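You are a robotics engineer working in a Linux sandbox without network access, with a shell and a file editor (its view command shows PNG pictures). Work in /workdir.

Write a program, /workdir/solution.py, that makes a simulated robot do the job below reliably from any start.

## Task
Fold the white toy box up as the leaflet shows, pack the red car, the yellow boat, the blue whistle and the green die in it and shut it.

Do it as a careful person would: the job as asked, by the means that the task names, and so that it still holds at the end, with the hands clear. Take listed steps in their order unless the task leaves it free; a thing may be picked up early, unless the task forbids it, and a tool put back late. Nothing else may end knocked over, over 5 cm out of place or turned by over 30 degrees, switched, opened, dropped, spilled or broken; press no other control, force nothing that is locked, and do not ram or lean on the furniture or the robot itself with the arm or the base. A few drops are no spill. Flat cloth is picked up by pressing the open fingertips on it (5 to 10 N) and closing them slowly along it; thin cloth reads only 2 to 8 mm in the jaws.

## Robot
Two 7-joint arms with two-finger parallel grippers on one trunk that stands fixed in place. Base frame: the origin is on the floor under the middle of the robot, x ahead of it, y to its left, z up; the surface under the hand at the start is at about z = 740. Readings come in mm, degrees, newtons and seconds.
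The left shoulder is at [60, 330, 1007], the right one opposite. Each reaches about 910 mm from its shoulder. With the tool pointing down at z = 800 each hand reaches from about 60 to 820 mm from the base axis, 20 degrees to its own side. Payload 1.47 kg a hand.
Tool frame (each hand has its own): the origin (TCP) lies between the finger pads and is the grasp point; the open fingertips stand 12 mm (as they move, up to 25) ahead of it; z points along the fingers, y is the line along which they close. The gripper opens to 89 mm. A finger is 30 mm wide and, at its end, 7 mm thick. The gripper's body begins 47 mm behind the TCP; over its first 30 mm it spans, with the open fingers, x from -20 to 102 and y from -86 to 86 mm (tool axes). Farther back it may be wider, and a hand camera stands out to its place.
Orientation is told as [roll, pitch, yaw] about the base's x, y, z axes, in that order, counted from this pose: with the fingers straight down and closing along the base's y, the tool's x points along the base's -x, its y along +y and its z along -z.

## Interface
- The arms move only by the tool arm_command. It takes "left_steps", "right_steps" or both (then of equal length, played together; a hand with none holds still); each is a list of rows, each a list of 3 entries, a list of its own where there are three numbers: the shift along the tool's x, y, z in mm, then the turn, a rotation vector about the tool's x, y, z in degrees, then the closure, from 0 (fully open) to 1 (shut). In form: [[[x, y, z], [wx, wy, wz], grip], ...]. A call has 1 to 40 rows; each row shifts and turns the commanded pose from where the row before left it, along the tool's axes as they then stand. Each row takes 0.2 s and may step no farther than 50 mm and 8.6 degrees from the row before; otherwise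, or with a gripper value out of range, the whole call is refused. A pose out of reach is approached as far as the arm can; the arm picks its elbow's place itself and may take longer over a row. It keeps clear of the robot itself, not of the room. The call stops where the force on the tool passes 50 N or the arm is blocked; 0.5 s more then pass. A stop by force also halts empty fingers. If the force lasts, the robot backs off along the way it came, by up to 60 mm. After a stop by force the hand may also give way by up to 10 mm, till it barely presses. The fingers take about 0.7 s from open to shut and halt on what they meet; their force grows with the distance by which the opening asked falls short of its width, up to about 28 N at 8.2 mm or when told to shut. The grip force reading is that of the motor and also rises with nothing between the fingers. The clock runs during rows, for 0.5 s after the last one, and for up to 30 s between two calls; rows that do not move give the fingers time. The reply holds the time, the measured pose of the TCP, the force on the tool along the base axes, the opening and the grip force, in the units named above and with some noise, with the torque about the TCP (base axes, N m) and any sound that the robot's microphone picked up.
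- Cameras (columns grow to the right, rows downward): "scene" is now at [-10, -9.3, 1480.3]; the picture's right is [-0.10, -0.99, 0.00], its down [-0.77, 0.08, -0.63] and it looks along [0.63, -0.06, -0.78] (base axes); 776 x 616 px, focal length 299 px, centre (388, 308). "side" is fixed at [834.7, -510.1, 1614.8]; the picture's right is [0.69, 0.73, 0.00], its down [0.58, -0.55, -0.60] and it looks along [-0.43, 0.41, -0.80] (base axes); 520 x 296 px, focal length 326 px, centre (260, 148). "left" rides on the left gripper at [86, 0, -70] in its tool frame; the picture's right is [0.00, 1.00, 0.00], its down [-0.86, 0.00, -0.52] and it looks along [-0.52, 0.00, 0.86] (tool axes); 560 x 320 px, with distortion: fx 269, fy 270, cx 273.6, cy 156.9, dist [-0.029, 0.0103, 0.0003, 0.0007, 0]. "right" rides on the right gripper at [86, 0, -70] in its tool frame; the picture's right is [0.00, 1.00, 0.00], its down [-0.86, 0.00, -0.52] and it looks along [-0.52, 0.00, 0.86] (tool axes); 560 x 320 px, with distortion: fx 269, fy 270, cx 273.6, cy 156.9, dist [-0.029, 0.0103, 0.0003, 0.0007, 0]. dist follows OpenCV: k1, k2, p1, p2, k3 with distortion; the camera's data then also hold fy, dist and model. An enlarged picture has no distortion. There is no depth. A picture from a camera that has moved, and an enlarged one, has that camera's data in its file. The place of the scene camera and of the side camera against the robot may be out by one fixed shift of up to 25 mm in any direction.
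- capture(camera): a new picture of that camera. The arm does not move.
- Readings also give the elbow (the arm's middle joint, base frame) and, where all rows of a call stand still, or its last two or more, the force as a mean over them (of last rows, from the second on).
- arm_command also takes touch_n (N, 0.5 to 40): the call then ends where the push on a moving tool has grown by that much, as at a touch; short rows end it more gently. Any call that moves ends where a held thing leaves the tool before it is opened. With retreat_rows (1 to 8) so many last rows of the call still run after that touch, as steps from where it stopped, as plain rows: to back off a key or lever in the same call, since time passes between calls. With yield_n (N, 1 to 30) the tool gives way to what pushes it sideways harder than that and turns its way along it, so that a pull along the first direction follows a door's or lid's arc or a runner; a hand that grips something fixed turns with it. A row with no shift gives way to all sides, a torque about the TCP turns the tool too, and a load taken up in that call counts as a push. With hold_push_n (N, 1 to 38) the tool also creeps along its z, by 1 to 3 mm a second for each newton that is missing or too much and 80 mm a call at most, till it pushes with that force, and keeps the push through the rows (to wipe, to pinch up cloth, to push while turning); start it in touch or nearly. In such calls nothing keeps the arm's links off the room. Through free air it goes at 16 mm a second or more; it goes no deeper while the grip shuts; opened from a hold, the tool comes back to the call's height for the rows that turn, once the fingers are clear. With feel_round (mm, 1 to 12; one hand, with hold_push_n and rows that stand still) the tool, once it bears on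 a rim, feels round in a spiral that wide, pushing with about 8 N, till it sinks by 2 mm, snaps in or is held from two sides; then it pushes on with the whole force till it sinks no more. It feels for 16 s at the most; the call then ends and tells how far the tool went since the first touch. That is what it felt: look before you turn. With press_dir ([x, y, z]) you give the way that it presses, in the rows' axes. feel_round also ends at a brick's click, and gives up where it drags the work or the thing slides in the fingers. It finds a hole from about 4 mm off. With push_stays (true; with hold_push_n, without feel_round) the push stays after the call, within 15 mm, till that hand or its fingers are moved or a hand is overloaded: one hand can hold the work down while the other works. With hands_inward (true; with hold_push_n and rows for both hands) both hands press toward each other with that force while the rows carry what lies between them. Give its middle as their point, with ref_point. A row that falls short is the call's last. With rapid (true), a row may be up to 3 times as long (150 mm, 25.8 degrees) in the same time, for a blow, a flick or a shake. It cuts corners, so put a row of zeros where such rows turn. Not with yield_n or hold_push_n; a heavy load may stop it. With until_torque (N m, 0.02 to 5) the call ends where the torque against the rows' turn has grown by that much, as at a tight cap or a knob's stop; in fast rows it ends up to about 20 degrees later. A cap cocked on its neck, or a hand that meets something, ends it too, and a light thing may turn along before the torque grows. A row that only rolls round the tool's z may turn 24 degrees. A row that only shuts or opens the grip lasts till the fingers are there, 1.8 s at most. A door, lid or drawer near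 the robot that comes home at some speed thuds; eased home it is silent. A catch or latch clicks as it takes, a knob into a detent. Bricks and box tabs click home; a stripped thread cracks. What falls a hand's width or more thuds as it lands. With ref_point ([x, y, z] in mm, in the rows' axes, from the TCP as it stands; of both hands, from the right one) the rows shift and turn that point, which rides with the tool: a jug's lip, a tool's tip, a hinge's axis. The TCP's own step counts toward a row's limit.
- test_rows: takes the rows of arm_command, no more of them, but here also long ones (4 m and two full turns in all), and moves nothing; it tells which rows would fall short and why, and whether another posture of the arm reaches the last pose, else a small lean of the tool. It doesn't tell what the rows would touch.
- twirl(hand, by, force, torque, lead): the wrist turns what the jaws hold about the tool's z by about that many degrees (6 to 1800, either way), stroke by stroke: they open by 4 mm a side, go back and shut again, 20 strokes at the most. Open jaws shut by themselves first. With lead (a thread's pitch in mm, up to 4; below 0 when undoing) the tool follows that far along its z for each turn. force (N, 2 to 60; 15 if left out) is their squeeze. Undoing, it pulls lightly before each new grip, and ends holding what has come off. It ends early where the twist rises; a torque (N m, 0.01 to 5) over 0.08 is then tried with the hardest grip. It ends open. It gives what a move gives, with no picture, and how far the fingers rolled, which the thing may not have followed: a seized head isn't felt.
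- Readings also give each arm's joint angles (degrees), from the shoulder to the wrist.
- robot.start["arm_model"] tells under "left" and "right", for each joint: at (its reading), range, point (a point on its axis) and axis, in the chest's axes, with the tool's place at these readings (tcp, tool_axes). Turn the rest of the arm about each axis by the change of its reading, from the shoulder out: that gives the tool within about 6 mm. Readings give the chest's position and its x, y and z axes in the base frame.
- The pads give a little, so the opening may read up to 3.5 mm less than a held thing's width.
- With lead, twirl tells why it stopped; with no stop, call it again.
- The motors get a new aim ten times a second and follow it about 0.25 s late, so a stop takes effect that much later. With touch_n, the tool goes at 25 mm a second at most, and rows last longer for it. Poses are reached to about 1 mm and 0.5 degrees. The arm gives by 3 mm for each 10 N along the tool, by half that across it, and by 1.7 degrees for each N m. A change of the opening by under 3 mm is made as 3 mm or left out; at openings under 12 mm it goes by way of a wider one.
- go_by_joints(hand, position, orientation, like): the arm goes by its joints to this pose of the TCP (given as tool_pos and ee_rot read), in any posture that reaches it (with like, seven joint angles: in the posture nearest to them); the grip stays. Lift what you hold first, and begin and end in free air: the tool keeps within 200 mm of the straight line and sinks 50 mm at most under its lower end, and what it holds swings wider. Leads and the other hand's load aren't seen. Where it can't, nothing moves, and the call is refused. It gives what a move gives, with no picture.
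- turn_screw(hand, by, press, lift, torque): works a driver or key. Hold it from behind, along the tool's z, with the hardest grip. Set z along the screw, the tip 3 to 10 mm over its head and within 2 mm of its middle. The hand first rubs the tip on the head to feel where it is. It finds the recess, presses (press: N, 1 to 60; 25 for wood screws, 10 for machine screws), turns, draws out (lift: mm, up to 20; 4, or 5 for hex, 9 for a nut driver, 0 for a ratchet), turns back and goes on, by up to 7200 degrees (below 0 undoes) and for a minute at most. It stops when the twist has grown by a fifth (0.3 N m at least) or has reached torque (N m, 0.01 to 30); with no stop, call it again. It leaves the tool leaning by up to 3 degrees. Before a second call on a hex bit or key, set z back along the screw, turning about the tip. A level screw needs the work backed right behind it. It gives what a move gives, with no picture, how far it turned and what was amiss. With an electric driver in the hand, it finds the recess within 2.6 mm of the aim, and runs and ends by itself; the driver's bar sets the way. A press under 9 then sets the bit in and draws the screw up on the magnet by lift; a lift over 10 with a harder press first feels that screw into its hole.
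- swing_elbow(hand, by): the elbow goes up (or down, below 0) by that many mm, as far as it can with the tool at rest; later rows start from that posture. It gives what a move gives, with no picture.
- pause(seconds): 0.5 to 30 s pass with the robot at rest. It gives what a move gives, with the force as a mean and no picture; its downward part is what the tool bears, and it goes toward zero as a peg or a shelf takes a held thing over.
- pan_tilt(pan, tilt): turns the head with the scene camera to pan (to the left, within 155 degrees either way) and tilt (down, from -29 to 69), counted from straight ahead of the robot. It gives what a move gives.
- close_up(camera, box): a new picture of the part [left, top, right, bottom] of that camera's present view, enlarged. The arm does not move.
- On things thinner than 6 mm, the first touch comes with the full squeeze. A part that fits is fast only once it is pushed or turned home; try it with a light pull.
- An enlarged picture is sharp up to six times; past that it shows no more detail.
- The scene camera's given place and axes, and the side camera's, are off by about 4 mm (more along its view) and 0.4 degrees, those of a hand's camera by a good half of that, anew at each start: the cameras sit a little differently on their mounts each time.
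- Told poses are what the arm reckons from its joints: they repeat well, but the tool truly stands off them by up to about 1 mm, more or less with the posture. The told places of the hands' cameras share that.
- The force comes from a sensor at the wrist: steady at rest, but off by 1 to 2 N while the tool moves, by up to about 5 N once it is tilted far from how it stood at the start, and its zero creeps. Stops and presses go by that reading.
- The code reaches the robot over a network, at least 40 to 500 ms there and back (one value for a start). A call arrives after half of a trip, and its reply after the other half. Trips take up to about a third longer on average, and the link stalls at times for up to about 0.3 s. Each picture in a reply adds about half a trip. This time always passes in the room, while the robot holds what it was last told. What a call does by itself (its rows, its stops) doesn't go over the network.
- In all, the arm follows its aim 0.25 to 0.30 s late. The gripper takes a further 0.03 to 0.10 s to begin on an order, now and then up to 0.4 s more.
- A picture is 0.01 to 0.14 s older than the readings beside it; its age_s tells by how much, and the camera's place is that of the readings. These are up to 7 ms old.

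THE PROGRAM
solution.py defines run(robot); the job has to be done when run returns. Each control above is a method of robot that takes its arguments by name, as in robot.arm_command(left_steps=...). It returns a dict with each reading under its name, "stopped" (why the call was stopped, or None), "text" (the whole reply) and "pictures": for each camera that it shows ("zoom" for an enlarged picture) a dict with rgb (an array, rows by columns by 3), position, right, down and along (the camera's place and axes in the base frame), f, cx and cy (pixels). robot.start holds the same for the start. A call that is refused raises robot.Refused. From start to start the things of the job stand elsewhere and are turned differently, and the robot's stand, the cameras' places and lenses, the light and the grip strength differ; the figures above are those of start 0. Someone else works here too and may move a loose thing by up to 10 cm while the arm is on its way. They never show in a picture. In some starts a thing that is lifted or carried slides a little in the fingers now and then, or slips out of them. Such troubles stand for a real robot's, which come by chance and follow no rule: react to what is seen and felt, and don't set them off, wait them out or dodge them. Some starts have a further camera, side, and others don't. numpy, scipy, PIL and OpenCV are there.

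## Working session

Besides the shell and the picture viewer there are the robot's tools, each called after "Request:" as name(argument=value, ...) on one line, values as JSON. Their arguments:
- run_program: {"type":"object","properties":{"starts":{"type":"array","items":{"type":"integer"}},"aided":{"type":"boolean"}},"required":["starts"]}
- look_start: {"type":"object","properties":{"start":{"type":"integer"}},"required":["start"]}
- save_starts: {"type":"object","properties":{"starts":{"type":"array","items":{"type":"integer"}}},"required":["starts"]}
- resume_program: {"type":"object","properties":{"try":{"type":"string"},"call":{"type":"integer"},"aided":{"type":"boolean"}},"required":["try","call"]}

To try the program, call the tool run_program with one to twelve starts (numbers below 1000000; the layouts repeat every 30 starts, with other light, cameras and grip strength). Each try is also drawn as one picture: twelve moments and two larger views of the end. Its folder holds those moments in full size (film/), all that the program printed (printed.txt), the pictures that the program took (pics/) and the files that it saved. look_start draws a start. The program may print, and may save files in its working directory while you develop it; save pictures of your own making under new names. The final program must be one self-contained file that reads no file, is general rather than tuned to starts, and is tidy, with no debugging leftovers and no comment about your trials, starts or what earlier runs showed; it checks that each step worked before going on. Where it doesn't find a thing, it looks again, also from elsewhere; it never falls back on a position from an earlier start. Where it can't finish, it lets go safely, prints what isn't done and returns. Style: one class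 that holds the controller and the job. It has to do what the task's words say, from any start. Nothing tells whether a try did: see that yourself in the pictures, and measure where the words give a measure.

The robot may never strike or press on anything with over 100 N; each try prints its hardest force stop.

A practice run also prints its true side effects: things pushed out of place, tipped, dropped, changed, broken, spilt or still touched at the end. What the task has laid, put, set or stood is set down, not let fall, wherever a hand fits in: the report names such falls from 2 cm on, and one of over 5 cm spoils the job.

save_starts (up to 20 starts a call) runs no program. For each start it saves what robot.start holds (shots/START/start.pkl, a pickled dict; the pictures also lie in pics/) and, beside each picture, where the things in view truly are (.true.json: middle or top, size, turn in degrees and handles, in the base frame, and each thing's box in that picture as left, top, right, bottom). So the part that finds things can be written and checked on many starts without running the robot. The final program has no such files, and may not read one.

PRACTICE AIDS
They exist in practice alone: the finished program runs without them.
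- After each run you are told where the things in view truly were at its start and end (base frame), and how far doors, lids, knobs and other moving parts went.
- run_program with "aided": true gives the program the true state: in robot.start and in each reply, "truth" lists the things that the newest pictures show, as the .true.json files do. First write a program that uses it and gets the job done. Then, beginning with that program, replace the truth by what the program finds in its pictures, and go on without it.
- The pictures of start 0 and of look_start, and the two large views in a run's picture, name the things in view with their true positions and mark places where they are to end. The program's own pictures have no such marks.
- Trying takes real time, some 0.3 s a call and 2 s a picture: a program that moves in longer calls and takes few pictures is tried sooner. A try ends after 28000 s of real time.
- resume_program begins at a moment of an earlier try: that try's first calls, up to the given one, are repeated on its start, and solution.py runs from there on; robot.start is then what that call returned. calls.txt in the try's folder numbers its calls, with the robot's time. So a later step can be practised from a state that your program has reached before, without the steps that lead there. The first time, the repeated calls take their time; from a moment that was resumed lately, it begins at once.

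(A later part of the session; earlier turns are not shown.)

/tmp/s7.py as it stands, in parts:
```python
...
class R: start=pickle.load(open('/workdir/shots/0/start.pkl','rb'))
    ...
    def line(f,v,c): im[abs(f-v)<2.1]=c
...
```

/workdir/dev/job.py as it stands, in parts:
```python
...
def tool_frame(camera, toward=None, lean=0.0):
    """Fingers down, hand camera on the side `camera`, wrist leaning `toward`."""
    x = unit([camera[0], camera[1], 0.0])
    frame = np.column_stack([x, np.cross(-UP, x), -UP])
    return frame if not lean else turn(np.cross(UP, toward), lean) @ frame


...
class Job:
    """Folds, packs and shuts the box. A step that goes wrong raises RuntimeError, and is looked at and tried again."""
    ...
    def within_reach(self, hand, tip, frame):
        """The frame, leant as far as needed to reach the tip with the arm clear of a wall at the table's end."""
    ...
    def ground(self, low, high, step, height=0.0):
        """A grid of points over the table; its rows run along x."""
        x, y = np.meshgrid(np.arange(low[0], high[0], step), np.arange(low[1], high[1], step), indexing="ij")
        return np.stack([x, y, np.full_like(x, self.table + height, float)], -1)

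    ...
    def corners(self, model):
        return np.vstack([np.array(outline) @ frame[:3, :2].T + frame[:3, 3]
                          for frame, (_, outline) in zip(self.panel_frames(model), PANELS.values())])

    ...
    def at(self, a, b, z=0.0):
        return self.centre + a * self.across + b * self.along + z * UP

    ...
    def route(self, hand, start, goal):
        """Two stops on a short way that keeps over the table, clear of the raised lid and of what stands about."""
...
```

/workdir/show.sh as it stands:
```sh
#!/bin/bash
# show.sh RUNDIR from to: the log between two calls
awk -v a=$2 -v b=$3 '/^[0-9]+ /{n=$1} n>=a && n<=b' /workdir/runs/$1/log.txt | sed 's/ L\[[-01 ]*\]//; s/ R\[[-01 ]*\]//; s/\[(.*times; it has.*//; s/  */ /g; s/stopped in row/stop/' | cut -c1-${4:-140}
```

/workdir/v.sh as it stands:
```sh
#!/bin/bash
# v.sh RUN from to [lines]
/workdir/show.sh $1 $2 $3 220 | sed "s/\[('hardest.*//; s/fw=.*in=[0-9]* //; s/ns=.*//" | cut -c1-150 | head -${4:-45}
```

```bash
cd /workdir && ./v.sh 078_start39 366 400 60; ls runs/078_start39 | head -30
```

```text
366 752s l[-85.8 -8.6 29. ] w2.0 e148 bw=35 box[482 -49 741] 0/0 
367 754s l[-86. -8.2 27.7] w24.0 e148 box[481 -49 741] 0/0 
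368 755s l[-86.8 -34. 82. ] w24.0 e146 
369 757s l[-86.4 -34.1 236.9] w24.0 e160 
370 759s go_by_joints l[-83.7 363.1 279.7] w24.0 e334 
 SEE 371 scene 0.95 [480.8 -47.9 89.8] err[-0.2 1.1 -0.2] bw=35 flap=80 
STEP 11 at call 371, 759s: pack the red car
 TOY 373 scene red car misfit 0.05 [670.7 317.1] err[-3.3 -1.9 0.7]
 SEE 374 scene 0.94 [480.7 -47.9 89.7] err[-0.3 1.1 -0.3] bw=35 flap=80 
 TOY 376 scene red car misfit 0.05 [670.6 317.1] err[-3.4 -1.9 0.7]
377 767s go_by_joints l[188.3 365.9 234.4] w24.0 e327 
378 769s l[189. 366.3 92.5] w76.3 e325 
 TOY 379 left red car misfit 0.25 [670.5 317.7] err[-3.5 -1.3 -0.7]
380 771s l[189.8 367.5 31.5] w76.3 e325 
381 774s l[189.5 367.7 2.3] w76.3 e325 
382 776s l[190.6 367.4 0.5] w51.9 e325 L[-1 -1 6] 
383 782s l[ 29.3 -37.7 36.5] w51.9 e173 L[ 0 2 25] box[ 415 -112 750] -20/6 
Trying again: the left hand did not get there: 20 mm short
384 784s l[ 28.6 -37.4 25.4] w25.3 e171 lid=-1 bw=33 box[ 422 -123 742] -12/1 stop 3 (left hand): the force on the tool changed by as much 
385 785s l[ 28.9 -38.2 27.7] w36.7 e171 box[ 433 -141 741] 0/0 
386 786s l[ 28.8 -37.4 112.7] w36.7 e190 box[ 433 -140 741] 0/0 
387 788s l[ 28.4 -37.3 236.9] w36.7 e204 
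388 792s go_by_joints l[-81.7 361.3 280. ] w36.7 e334 
 TOY 390 scene red car misfit 0.34 [524.4 -88. ] err[16.4 -2. 6.5]
STEP 12 at call 390, 792s: pack the yellow boat
 TOY 392 scene yellow boat misfit 0.34 [ 719.2 -337.2] err[-5.8 2.8 0. ]
 SEE 393 scene 0.06 [472.5 -41.6 90.2] err[39.5 98.4 0.2] bw=34 flap=80 
 SEE 393 scene 0.31 [463.1 -17.5 80.2] err[ 30.1 122.5 -9.8] bw=81 lid=120 flap=80 
 SEE 393 scene 0.34 [462.3 -16.1 80. ] err[ 29.3 123.9 -10. ] bw=78 lid=120 flap=80 
 SEE 395 scene 0.95 [ 432.5 -139. 90.2] err[-0.5 1. 0.2] bw=33 flap=79 
 TOY 397 scene yellow boat misfit 0.34 [ 719. -336.9] err[-6. 3.1 0. ]
398 804s go_by_joints r[ 285.8 -198.7 228.5] w0.0 e329 
399 807s r[ 285.9 -199.6 93.4] w49.9 e331 
 TOY 400 right yellow boat misfit 0.09 [ 729.4 -342.8] err[ 4.4 -2.8 1.7]
calls.txt
film
film.png
fit004.jpg
fit013.jpg
fit017.jpg
fit021.jpg
fit026.jpg
fit030.jpg
fit032.jpg
fit051.jpg
fit055.jpg
fit060.jpg
fit065.jpg
fit092.jpg
fit093.jpg
fit102.jpg
fit110.jpg
fit111.jpg
fit116.jpg
fit140.jpg
fit141.jpg
fit146.jpg
fit165.jpg
fit166.jpg
fit171.jpg
fit190.jpg
fit191.jpg
fit196.jpg
fit250.jpg
```

```bash
cd /workdir && ./v.sh 078_start63 400 440 70
```

```text
400 708s r[-85.9 26.9 75. ] w2.0 e270 box[512 31 788] 180/40 
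401 711s r[-86.4 -10.2 29.2] w2.0 e148 bw=36 box[512 49 742] 180/0 
402 712s r[-86.3 -9.9 28.9] w24.1 e148 box[512 49 741] 180/0 
403 713s r[-86.1 -35.3 82.9] w24.1 e144 
404 715s r[-86. -35.4 237.1] w24.1 e149 
405 717s go_by_joints r[-110.1 363.4 279.5] w24.1 e334 
 SEE 406 scene 0.91 [511.2 49.7 269.8] err[-0.8 0.7 -0.2] bw=35 flap=82 
STEP 11 at call 406, 717s: pack the red car
 TOY 408 scene red car misfit 0.13 [645.7 367.4] err[-2.3 -2.6 -1.4]
 SEE 409 scene 0.91 [511.1 49.7 269.8] err[-0.9 0.7 -0.2] bw=35 flap=82 
 TOY 411 scene red car misfit 0.13 [645.7 367.1] err[-2.3 -2.9 -1.4]
412 725s go_by_joints l[ 163.5 -308.8 233.7] w0.0 e320 
413 727s l[ 162.1 -307.9 91.5] w75.9 e319 
 TOY 414 left red car misfit 0.08 [650.1 368.4] err[ 2.1 -1.6 -1.4]
415 729s l[ 142.9 -318. 34.2] w75.9 e323 
416 731s l[ 131.6 -321.3 8.4] w75.9 e324 
417 733s l[ 131.4 -320.9 6.8] w52.1 e323 L[ 0 -1 5] 
418 734s l[ 158. -312. 74.5] w52.1 e326 [('left hand out of reach, approached as fa', 'row 3 (row 3: the arm is stretched; short by 10.0 mm and 0.0 de
Trying again: the left hand did not get there: 314 mm short
419 739s l[ 159.1 -312.2 6.8] w52.1 e323 stop 19 (left hand): the force on the tool changed by as muc 
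420 740s l[ 160. -311.7 8.8] w64.1 e323 
421 742s l[ 157.7 -311.7 94.4] w64.1 e325 
422 742s l[ 157.4 -311.6 93.3] w64.1 e325 [('left hand out of reach, approached as fa', 'row 1 (row 1: the arm is stretched; short by 35.0 mm and 0.0 
While letting go: the left hand did not get there: 140 mm short
423 744s l[ 155.5 -311.4 104.8] w64.1 e328 [('left hand out of reach, approached as fa', 'row 1 (row 1: the arm is stretched; short by 24.0 mm and 0.0
Could not pack the red car: the left hand did not get there: 129 mm short
424 744s l[ 155.5 -311.5 105. ] w64.1 e328 
425 746s l[ 155.5 -310.5 109.2] w64.1 e325 [('left hand out of reach, approached as fa', 'row 1 (row 1: the arm is stretched; short by 11.0 mm and 0.0
426 746s l[ 153. -310.4 120.4] w64.1 e325 [('left hand out of reach, approached as fa', 'row 1 (row 1: the arm is stretched; short by 25.0 mm and 0.0 
While letting go: the left hand did not get there: 116 mm short
STEP 11 at call 426, 746s: pack the red car
 TOY 428 scene red car misfit 0.13 [672.6 357. ] err[-2.4 -3. 0.6]
 SEE 429 scene 0.91 [511.1 49.7 269.8] err[-0.9 0.7 -0.2] bw=35 flap=82 
 TOY 431 scene red car misfit 0.15 [672.3 356.8] err[-2.7 -3.2 0.6]
432 749s l[ 151.8 -310. 129.6] w64.1 e327 [('left hand out of reach, approached as fa', 'row 1 (row 1: the arm is stretched; short by 29.0 mm and 0.0 
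Trying again: the left hand did not get there: 104 mm short
433 750s l[ 151.7 -310. 129.8] w64.1 e327 
434 751s l[ 151.5 -309.9 133.3] w64.1 e326 [('left hand out of reach, approached as fa', 'row 1 (row 1: the arm is stretched; short by 11.0 mm and 0.0
435 752s l[ 151.5 -310.2 142.4] w64.1 e325 [('left hand out of reach, approached as fa', 'row 1 (row 1: the arm is stretched; short by 16.0 mm and 0.0
436 754s go_by_joints l[-112.4 -263.2 279.7] w64.1 e338 
 TOY 438 scene red car misfit 0.13 [672.2 357. ] err[-2.8 -3. 0.6]
 SEE 439 scene 0.91 [511.1 49.7 269.8] err[-0.9 0.7 -0.2] bw=35 flap=82 
 TOY 441 scene red car misfit 0.14 [672.3 357. ] err[-2.7 -3. 0.6]
```

```bash
cd /workdir && grep -n "^38[2-5] " runs/078_start39/log.txt | cut -c1-900; sed -n 380,386p runs/078_start39/calls.txt | cut -c1-300; cat show.sh; cat dev/aid.py
```

```text
378:382 776s l[190.6 367.4   0.5] w51.9 e325 L[-1 -1  6] R[ 0  0 -1]    
379:383 782s l[ 29.3 -37.7  36.5] w51.9 e173 L[ 0  2 25] R[ 0  0 -1]  box[ 415 -112  750] -20/6  
381:384 784s l[ 28.6 -37.4  25.4] w25.3 e171 L[ 0  0 -1] R[0 0 0] lid=-1 bw=33 box[ 422 -123  742] -12/1 stopped in row 3 (left hand): the force on the tool changed by as much 
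382:385 785s l[ 28.9 -38.2  27.7] w36.7 e171 L[0 0 0] R[ 0 -1  0]  box[ 433 -141  741] 0/0  
380 771.4 s arm_command
381 773.5 s arm_command
382 775.5 s arm_command
383 782.1 s arm_command
384 783.6 s arm_command
385 784.9 s arm_command
386 786.4 s arm_command
#!/bin/bash
# show.sh RUNDIR from to: the log between two calls
awk -v a=$2 -v b=$3 '/^[0-9]+ /{n=$1} n>=a && n<=b' /workdir/runs/$1/log.txt | sed 's/ L\[[-01 ]*\]//; s/ R\[[-01 ]*\]//; s/\[(.*times; it has.*//; s/  */ /g; s/stopped in row/stop/' | cut -c1-${4:-140}


np.set_printoptions(precision=1, suppress=True, linewidth=220)
SHORT={'right side':'Rs','left side':'Ls','front wall':'fw','wall top':'top','inner wall':'in','back wall':'bw','lid':'lid','lid flap':'flap','left lid wing':'Lw','right lid wing':'Rw','left front ear':'Lfe','right front ear':'Rfe','left back ear':'Lbe','right back ear':'Rbe'}
MINE={'floor':'tilt','front wall':'fw','wall top':'top','inner wall':'in','back wall':'bw','lid':'lid','flap':'flap','near side':'ns','far side':'fs','near front ear':'nfe','far front ear':'ffe','near back ear':'nbe','far back ear':'fbe','near wing':'nw','far wing':'fw_'}
KEEP=('table','mount','gains','toys','box','edge','clicks','aim','width','pressed')
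import pickle,base64,zlib,os
class Aid(Job):
    """dev: the job with a log; the truth is only printed, never used"""
    def __init__(s,robot):
        s.T={}; s.n=0; s.shown={}; s.sup=0
        super().__init__(robot); s.note(robot.start)
    def note(s,r):
        for t in r.get('truth') or []: s.T[t['name'].replace('white toy box ','')]=t
    def call(s,control,**a):
        r=super().call(control,**a); s.n+=1; s.note(r)
        extra=[(k[:40],str(r[k])[:120]) for k in r if k not in ('stopped','text','truth','pictures','clock','chest position','chest axes','head pan, tilt') and not k.startswith(('left_','right_')) and 'joints allow' not in k and not k.startswith('stop')]
        hs=[h for h in HANDS if h+'_steps' in a or a.get('hand')==h]
        txt=''
        for h in hs:
            t=s.tip(h)
            if hasattr(s,'centre'): t=np.array([(t-s.centre)@v for v in (s.across,s.along,UP)])
            txt+=' %s%s w%.1f e%.0f'%(h[0],t,s.state[h+'_gripper_width'],abs(s.state[h+'_elbow'][1]))
        ch={SHORT[k]:t['now'] for k,t in s.T.items() if 'now' in t and abs(t['now']-s.shown.get(k,0))>.9}
        for k,t in s.T.items():
            if 'now' in t and SHORT[k] in ch: s.shown[k]=t['now']
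        b=s.T.get('white toy box'); bt=''
        if b and (b['centre'],b['yaw'],b['tilt'])!=s.shown.get('box'): s.shown['box']=(b['centre'],b['yaw'],b['tilt']); bt='box%s %.0f/%.0f'%(np.array(b['centre']).astype(int),b['yaw'],b['tilt'])
        if control not in('capture','close_up') or ch or bt:
            print('%d %.0fs%s%s L%s R%s'%(s.n,s.state['clock'],'' if control=='arm_command' else ' '+control,txt,s.force('left').round().astype(int),s.force('right').round().astype(int)),' '.join('%s=%.0f'%kv for kv in ch.items()),bt,(r.get('stopped') or '')[:70],extra or '')
        return r
    def angles(s):
        print('ANGLES',' '.join('%s=%.1f'%(SHORT[k],s.T[k]['now']) for k in SHORT if k in s.T))
    def support(s,picture,model):
        v=super().support(picture,model)
        if 1:
            b=s.T.get('white toy box'); err=''
            if b and model['floor']<5: err='err%s'%np.array([model['x']-b['centre'][0],model['y']-b['centre'][1],(model['yaw']-90-b['yaw']+180)%360-180])
            print('  SEE %d %s %.2f'%(s.n,picture['camera'],v),np.array([model[k] for k in POSE]),err,' '.join('%s=%.0f'%(MINE[k],model[k]) for k in PANELS if abs(model[k])>2))
            im=picture['rgb'].copy(); e=s.edges(picture,model,1.5)
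            for q,w in zip(e['pixel'],e['strength']): cv2.circle(im,tuple(((q-.5)*16).astype(int)),24,(0,200,0) if w>.5 else (255,0,0),-1,cv2.LINE_AA,4)
            cv2.imwrite('fit%03d.jpg'%s.n,im[:,:,::-1])
        return v
    def sighting(s,picture,name,near,radius):
        bl=s.toy_blobs(picture,name,near[:2]-radius,near[:2]+radius,1.0); t=s.T.get(name)
        if bl: print('  TOY %d %s %s misfit %s'%(s.n,picture['camera'],name,' '.join('%.2f'%b[0] for b in bl[:2])),bl[0][1][:2],'' if not t else 'err%s'%np.r_[bl[0][1][:2]-t['centre'][:2],(heading(bl[0][2])-t['yaw']+90)%180-90])
        else: print('  TOY none',name)
        return super().sighting(picture,name,near,radius)
    def save(s,i):
        d={k:v for k,v in s.__dict__.items() if k not in('robot','state','T','shown','n','span') and not k.startswith('rim')}
        d['overview']={k:(v*0 if k in('rgb','white') else v) for k,v in s.overview.items()}
        d['grid']=None; d['room']=s.room.clip(0,250).astype(np.uint8)
        open('state%02d.txt'%i,'w').write(base64.b64encode(zlib.compress(pickle.dumps(d))).decode())
    def load(s,text):
        s.__dict__.update(pickle.loads(zlib.decompress(base64.b64decode(text)))); s.grid=s.ground((100,-700),(1100,700),4.0); s.room=s.room.astype(np.float32); s.seen=dict(s.box); s.leeway={h:max((lambda ys:ys[(ys>300)&(s.room[0]<1)].min(initial=700))(s.grid[0,:,1]*np.sign(SHOULDER[h][1]))-480,5.) for h in HANDS}
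    def steps(s):
        def wrap(i,name,step):
            def go():
                print('STEP %d at call %d, %.0fs: %s'%(i,s.n,s.state['clock'],name),flush=True)
                try: step()
                except RuntimeError: raise
                except Exception:
                    import traceback; print('Error',traceback.format_exc()[-600:]); raise
                s.save(i+1)
                if i==0:
                    print('  table %.1f edge %.0f mount'%(s.table,s.edge),np.array([s.mount[k] for k in MOUNT]),'goal',s.work_place())
                    cv2.imwrite('room.png',s.room.clip(0,255).astype(np.uint8)[::-1,::-1])
            return name,go
        return [wrap(i,*st) for i,st in enumerate(super().steps()) if s.span[0]<=i<=s.span[1]]
    def play(s,first=0,last=99):
        s.span=(first,last); s.run()


def staged(robot,body):
    """dev: log to a file so that the reply stays short"""
    import contextlib,traceback
    with open('log.txt','w') as f, contextlib.redirect_stdout(f):
        j=Aid(robot)
        try: body(j)
        except Exception:
            print(traceback.format_exc()[-700:])
            try: j.box_picture(j.box)
            except Exception: pass
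        j.angles()
    print(''.join(open('log.txt').readlines()[-2:]))
def run(robot): staged(robot,body)
```

```bash
cd /workdir && grep -n "^41[5-9] \|^42[0-3] " runs/078_start63/log.txt | cut -c1-1100
```

```text
405:415 729s l[ 142.9 -318.    34.2] w75.9 e323 L[-1  0  0] R[-1  0  0]    
406:416 731s l[ 131.6 -321.3    8.4] w75.9 e324 L[0 0 0] R[0 0 0]    
407:417 733s l[ 131.4 -320.9    6.8] w52.1 e323 L[ 0 -1  5] R[0 0 0]    
408:418 734s l[ 158.  -312.    74.5] w52.1 e326 L[-1  0  0] R[-1  0  0]    [('left hand out of reach, approached as fa', 'row 3 (row 3: the arm is stretched; short by 10.0 mm and 0.0 degrees)')]
410:419 739s l[ 159.1 -312.2    6.8] w52.1 e323 L[-1  1  1] R[0 0 0]   stopped in row 19 (left hand): the force on the tool changed by as muc 
411:420 740s l[ 160.  -311.7    8.8] w64.1 e323 L[-1  1  0] R[0 0 0]    
412:421 742s l[ 157.7 -311.7   94.4] w64.1 e325 L[-1  1  1] R[0 0 0]    
413:422 742s l[ 157.4 -311.6   93.3] w64.1 e325 L[-1  0  1] R[0 0 0]    [('left hand out of reach, approached as fa', 'row 1 (row 1: the arm is stretched; short by 35.0 mm and 0.0 degrees)')]
415:423 744s l[ 155.5 -311.4  104.8] w64.1 e328 L[-1  1  0] R[0 0 0]    [('left hand out of reach, approached as fa', 'row 1 (row 1: the arm is stretched; short by 24.0 mm and 0.0 degrees)')]
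```

```bash
cd /workdir && cat /tmp/g1.py; ls runs/078_start39/film runs/078_start39/*.txt; ls runs/078_start39/pics | tail -60 | tr '\n' ' '
```

```text
import sys,pickle,zlib,base64,numpy as np,cv2,glob,time
exec(open('/workdir/dev/job.py').read())
class R: start=pickle.load(open('/workdir/shots/0/start.pkl','rb'))
for run in sorted(glob.glob('/workdir/runs/073_start*')):
    try: st=open(run+'/state11.txt').read()
    except: st=open(run+'/state01.txt').read()
    j=Job(R); j.__dict__.update(pickle.loads(zlib.decompress(base64.b64decode(st)))); j.grid=j.ground((100,-700),(1100,700),4.0); j.room=j.room.astype(np.float32)
    for hand in HANDS:
        ys = j.grid[0, :, 1] * np.sign(SHOULDER[hand][1]); end = ys[(ys > 300) & (j.room[0] < 1)].min(initial=700); j.leeway[hand] = max(end - 480, 5.0)
    out=[]
    for n in TOYS:
        h=j.nearest_hand(j.toys[n][0]); j.grips=[]; o=''
        for k in range(2):
            t=time.time(); tip,f,w=j.grip_on(h,n); j.grips.append((j.toys[n][0],f[:,0]))
            o+=' w%.0f x%.0f y%.0f h%.0f'%(w-24,np.degrees(np.arcsin(f[2,0])),np.degrees(np.arcsin(f[2,1])),heading(f[:,0]))+('|' if not k else '')
        out.append('%s(%.0f,%.0f)%s'%(n.split()[1][:3],*j.toys[n][0][:2],o))
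    print(run[-2:],list(j.leeway.values()),'\n   '+'\n   '.join(out))
print(time.time()-t)
runs/078_start39/calls.txt
runs/078_start39/log.txt
runs/078_start39/printed.txt
runs/078_start39/state01.txt
runs/078_start39/state02.txt
runs/078_start39/state03.txt
runs/078_start39/state04.txt
runs/078_start39/state05.txt
runs/078_start39/state06.txt
runs/078_start39/state07.txt
runs/078_start39/state08.txt
runs/078_start39/state09.txt
runs/078_start39/state10.txt
runs/078_start39/state11.txt
runs/078_start39/state12.txt
runs/078_start39/state13.txt
runs/078_start39/state14.txt
runs/078_start39/state15.txt

runs/078_start39/film:
00_0s.png
01_363s.png
02_858s.png
03_993s.png
04_1094s.png
05_1113s.png
06_1137s.png
07_1161s.png
08_1183s.png
09_1196s.png
10_1207s.png
11_1216s.png
666_zoom.json 666_zoom.png 667_scene.json 667_scene.png 668_zoom.json 668_zoom.png 669_scene.json 669_scene.png 670_zoom.json 670_zoom.png 671_zoom.json 671_zoom.png 672_scene.json 672_scene.png 673_zoom.json 673_zoom.png 674_scene.json 674_scene.png 675_zoom.json 675_zoom.png 676_zoom.json 676_zoom.png 677_scene.json 677_scene.png 678_zoom.json 678_zoom.png 679_scene.json 679_scene.png 680_zoom.json 680_zoom.png 681_zoom.json 681_zoom.png 682_scene.json 682_scene.png 683_zoom.json 683_zoom.png 684_scene.json 684_scene.png 685_zoom.json 685_zoom.png 686_zoom.json 686_zoom.png 687_scene.json 687_scene.png 688_zoom.json 688_zoom.png 689_scene.json 689_scene.png 690_zoom.json 690_zoom.png 691_zoom.json 691_zoom.png 692_scene.json 692_scene.png 693_zoom.json 693_zoom.png 694_scene.json 694_scene.png 695_zoom.json 695_zoom.png 
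```

```bash
cd /workdir && cat > /tmp/ld.py <<'EOF'
import sys,pickle,zlib,base64,numpy as np,cv2,glob,time
np.set_printoptions(precision=1,suppress=True,linewidth=200)
exec(open('/workdir/dev/job.py').read())
class R: start=pickle.load(open('/workdir/shots/0/start.pkl','rb'))
def load(run,n):
    st=open('/workdir/runs/%s/state%02d.txt'%(run,n)).read()
    j=Job(R); j.__dict__.update(pickle.loads(zlib.decompress(base64.b64decode(st)))); j.grid=j.ground((100,-700),(1100,700),4.0); j.room=j.room.astype(np.float32)
    return j
EOF
cat > /tmp/r1.py <<'EOF'
exec(open('/tmp/ld.py').read())
j=load('078_start39',11)
print(j.box, j.leeway, j.toys)
start=np.r_[670.5,317.7,820]; goal=j.at(20,-34,1.6)
r=j.route('left',start,goal); print(r, [((p-j.centre)@j.across,(p-j.centre)@j.along) for p in r])
im=cv2.cvtColor(j.room.clip(0,255).astype(np.uint8),cv2.COLOR_GRAY2BGR)
def px(p): return (int((p[1]+700)/4),int((p[0]-100)/4))
pts=[start,*r,goal]
for a,b in zip(pts,pts[1:]): cv2.line(im,px(a),px(b),(0,0,255),1)
for c in j.corners(j.box): cv2.circle(im,px(c),1,(0,255,0),-1)
cv2.imwrite('/tmp/o.png',cv2.resize(im[::-1,::-1],None,fx=2.5,fy=2.5,interpolation=cv2.INTER_NEAREST))
for p in pts:
    f=j.within_reach('left',np.r_[p[:2],820],tool_frame([0,1])); print(p,f[:,2])
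EOF
python3 /tmp/r1.py; ls runs/078_start39/pics | grep -n scene | head -30 | tr '\n' ' '
```

```text
{'x': np.float64(480.77245444374154), 'y': np.float64(-47.91776870166341), 'yaw': np.float64(89.75090052458638), 'floor': np.float64(0.37102808163162776), 'front wall': np.float64(89.35115344183846), 'wall top': np.float64(95.43018065703045), 'inner wall': np.float64(90.17657344895997), 'back wall': np.float64(34.84338952909461), 'lid': 0.0, 'flap': np.float64(79.7253513325367), 'near side': np.float64(91.48197766508538), 'near front ear': np.float64(89.37837709321954), 'near back ear': np.float64(87.17361434230241), 'near wing': np.float64(92.89416564343519), 'far side': np.float64(89.73027821998899), 'far front ear': np.float64(89.38895192603157), 'far back ear': np.float64(86.15406495900783), 'far wing': np.float64(91.54641074392231)} {'left': np.float64(16.0), 'right': np.float64(220.0)} {'red car': (array([670.7, 317.1, 741.1]), array([ 0.6, -0.8,  0. ])), 'yellow boat': (array([ 719. , -336.9,  741.1]), array([ 0.4, -0.9,  0. ])), 'blue whistle': (array([ 464.7, -361.2,  741.1]), array([ 0.9, -0.4,  0. ])), 'green die': (array([691.1, 405.9, 741.1]), array([0.6, 0.8, 0. ]))}
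[[612.  356.  741.1]
 [644.    4.  741.1]] [(np.float64(129.47023556078776), np.float64(404.4844752144197)), (np.float64(163.00028562922404), np.float64(52.62692485858582))]
[670.5 317.7 820. ] [-0. -0. -1.]
[612.  356.  741.1] [ 0.   0.1 -1. ]
[644.    4.  741.1] [-0. -0. -1.]
[500.6 -82.  742.7] [-0. -0. -1.]
5:000_scene.json 6:000_scene.png 9:004_scene.json 10:004_scene.png 27:044_scene.json 28:044_scene.png 29:045_scene.json 30:045_scene.png 33:047_scene.json 34:047_scene.png 37:049_scene.json 38:049_scene.png 41:051_scene.json 42:051_scene.png 45:053_scene.json 46:053_scene.png 49:055_scene.json 50:055_scene.png 53:057_scene.json 54:057_scene.png 57:059_scene.json 58:059_scene.png 73:115_scene.json 74:115_scene.png 77:117_scene.json 78:117_scene.png 81:119_scene.json 82:119_scene.png 85:121_scene.json 86:121_scene.png 
```

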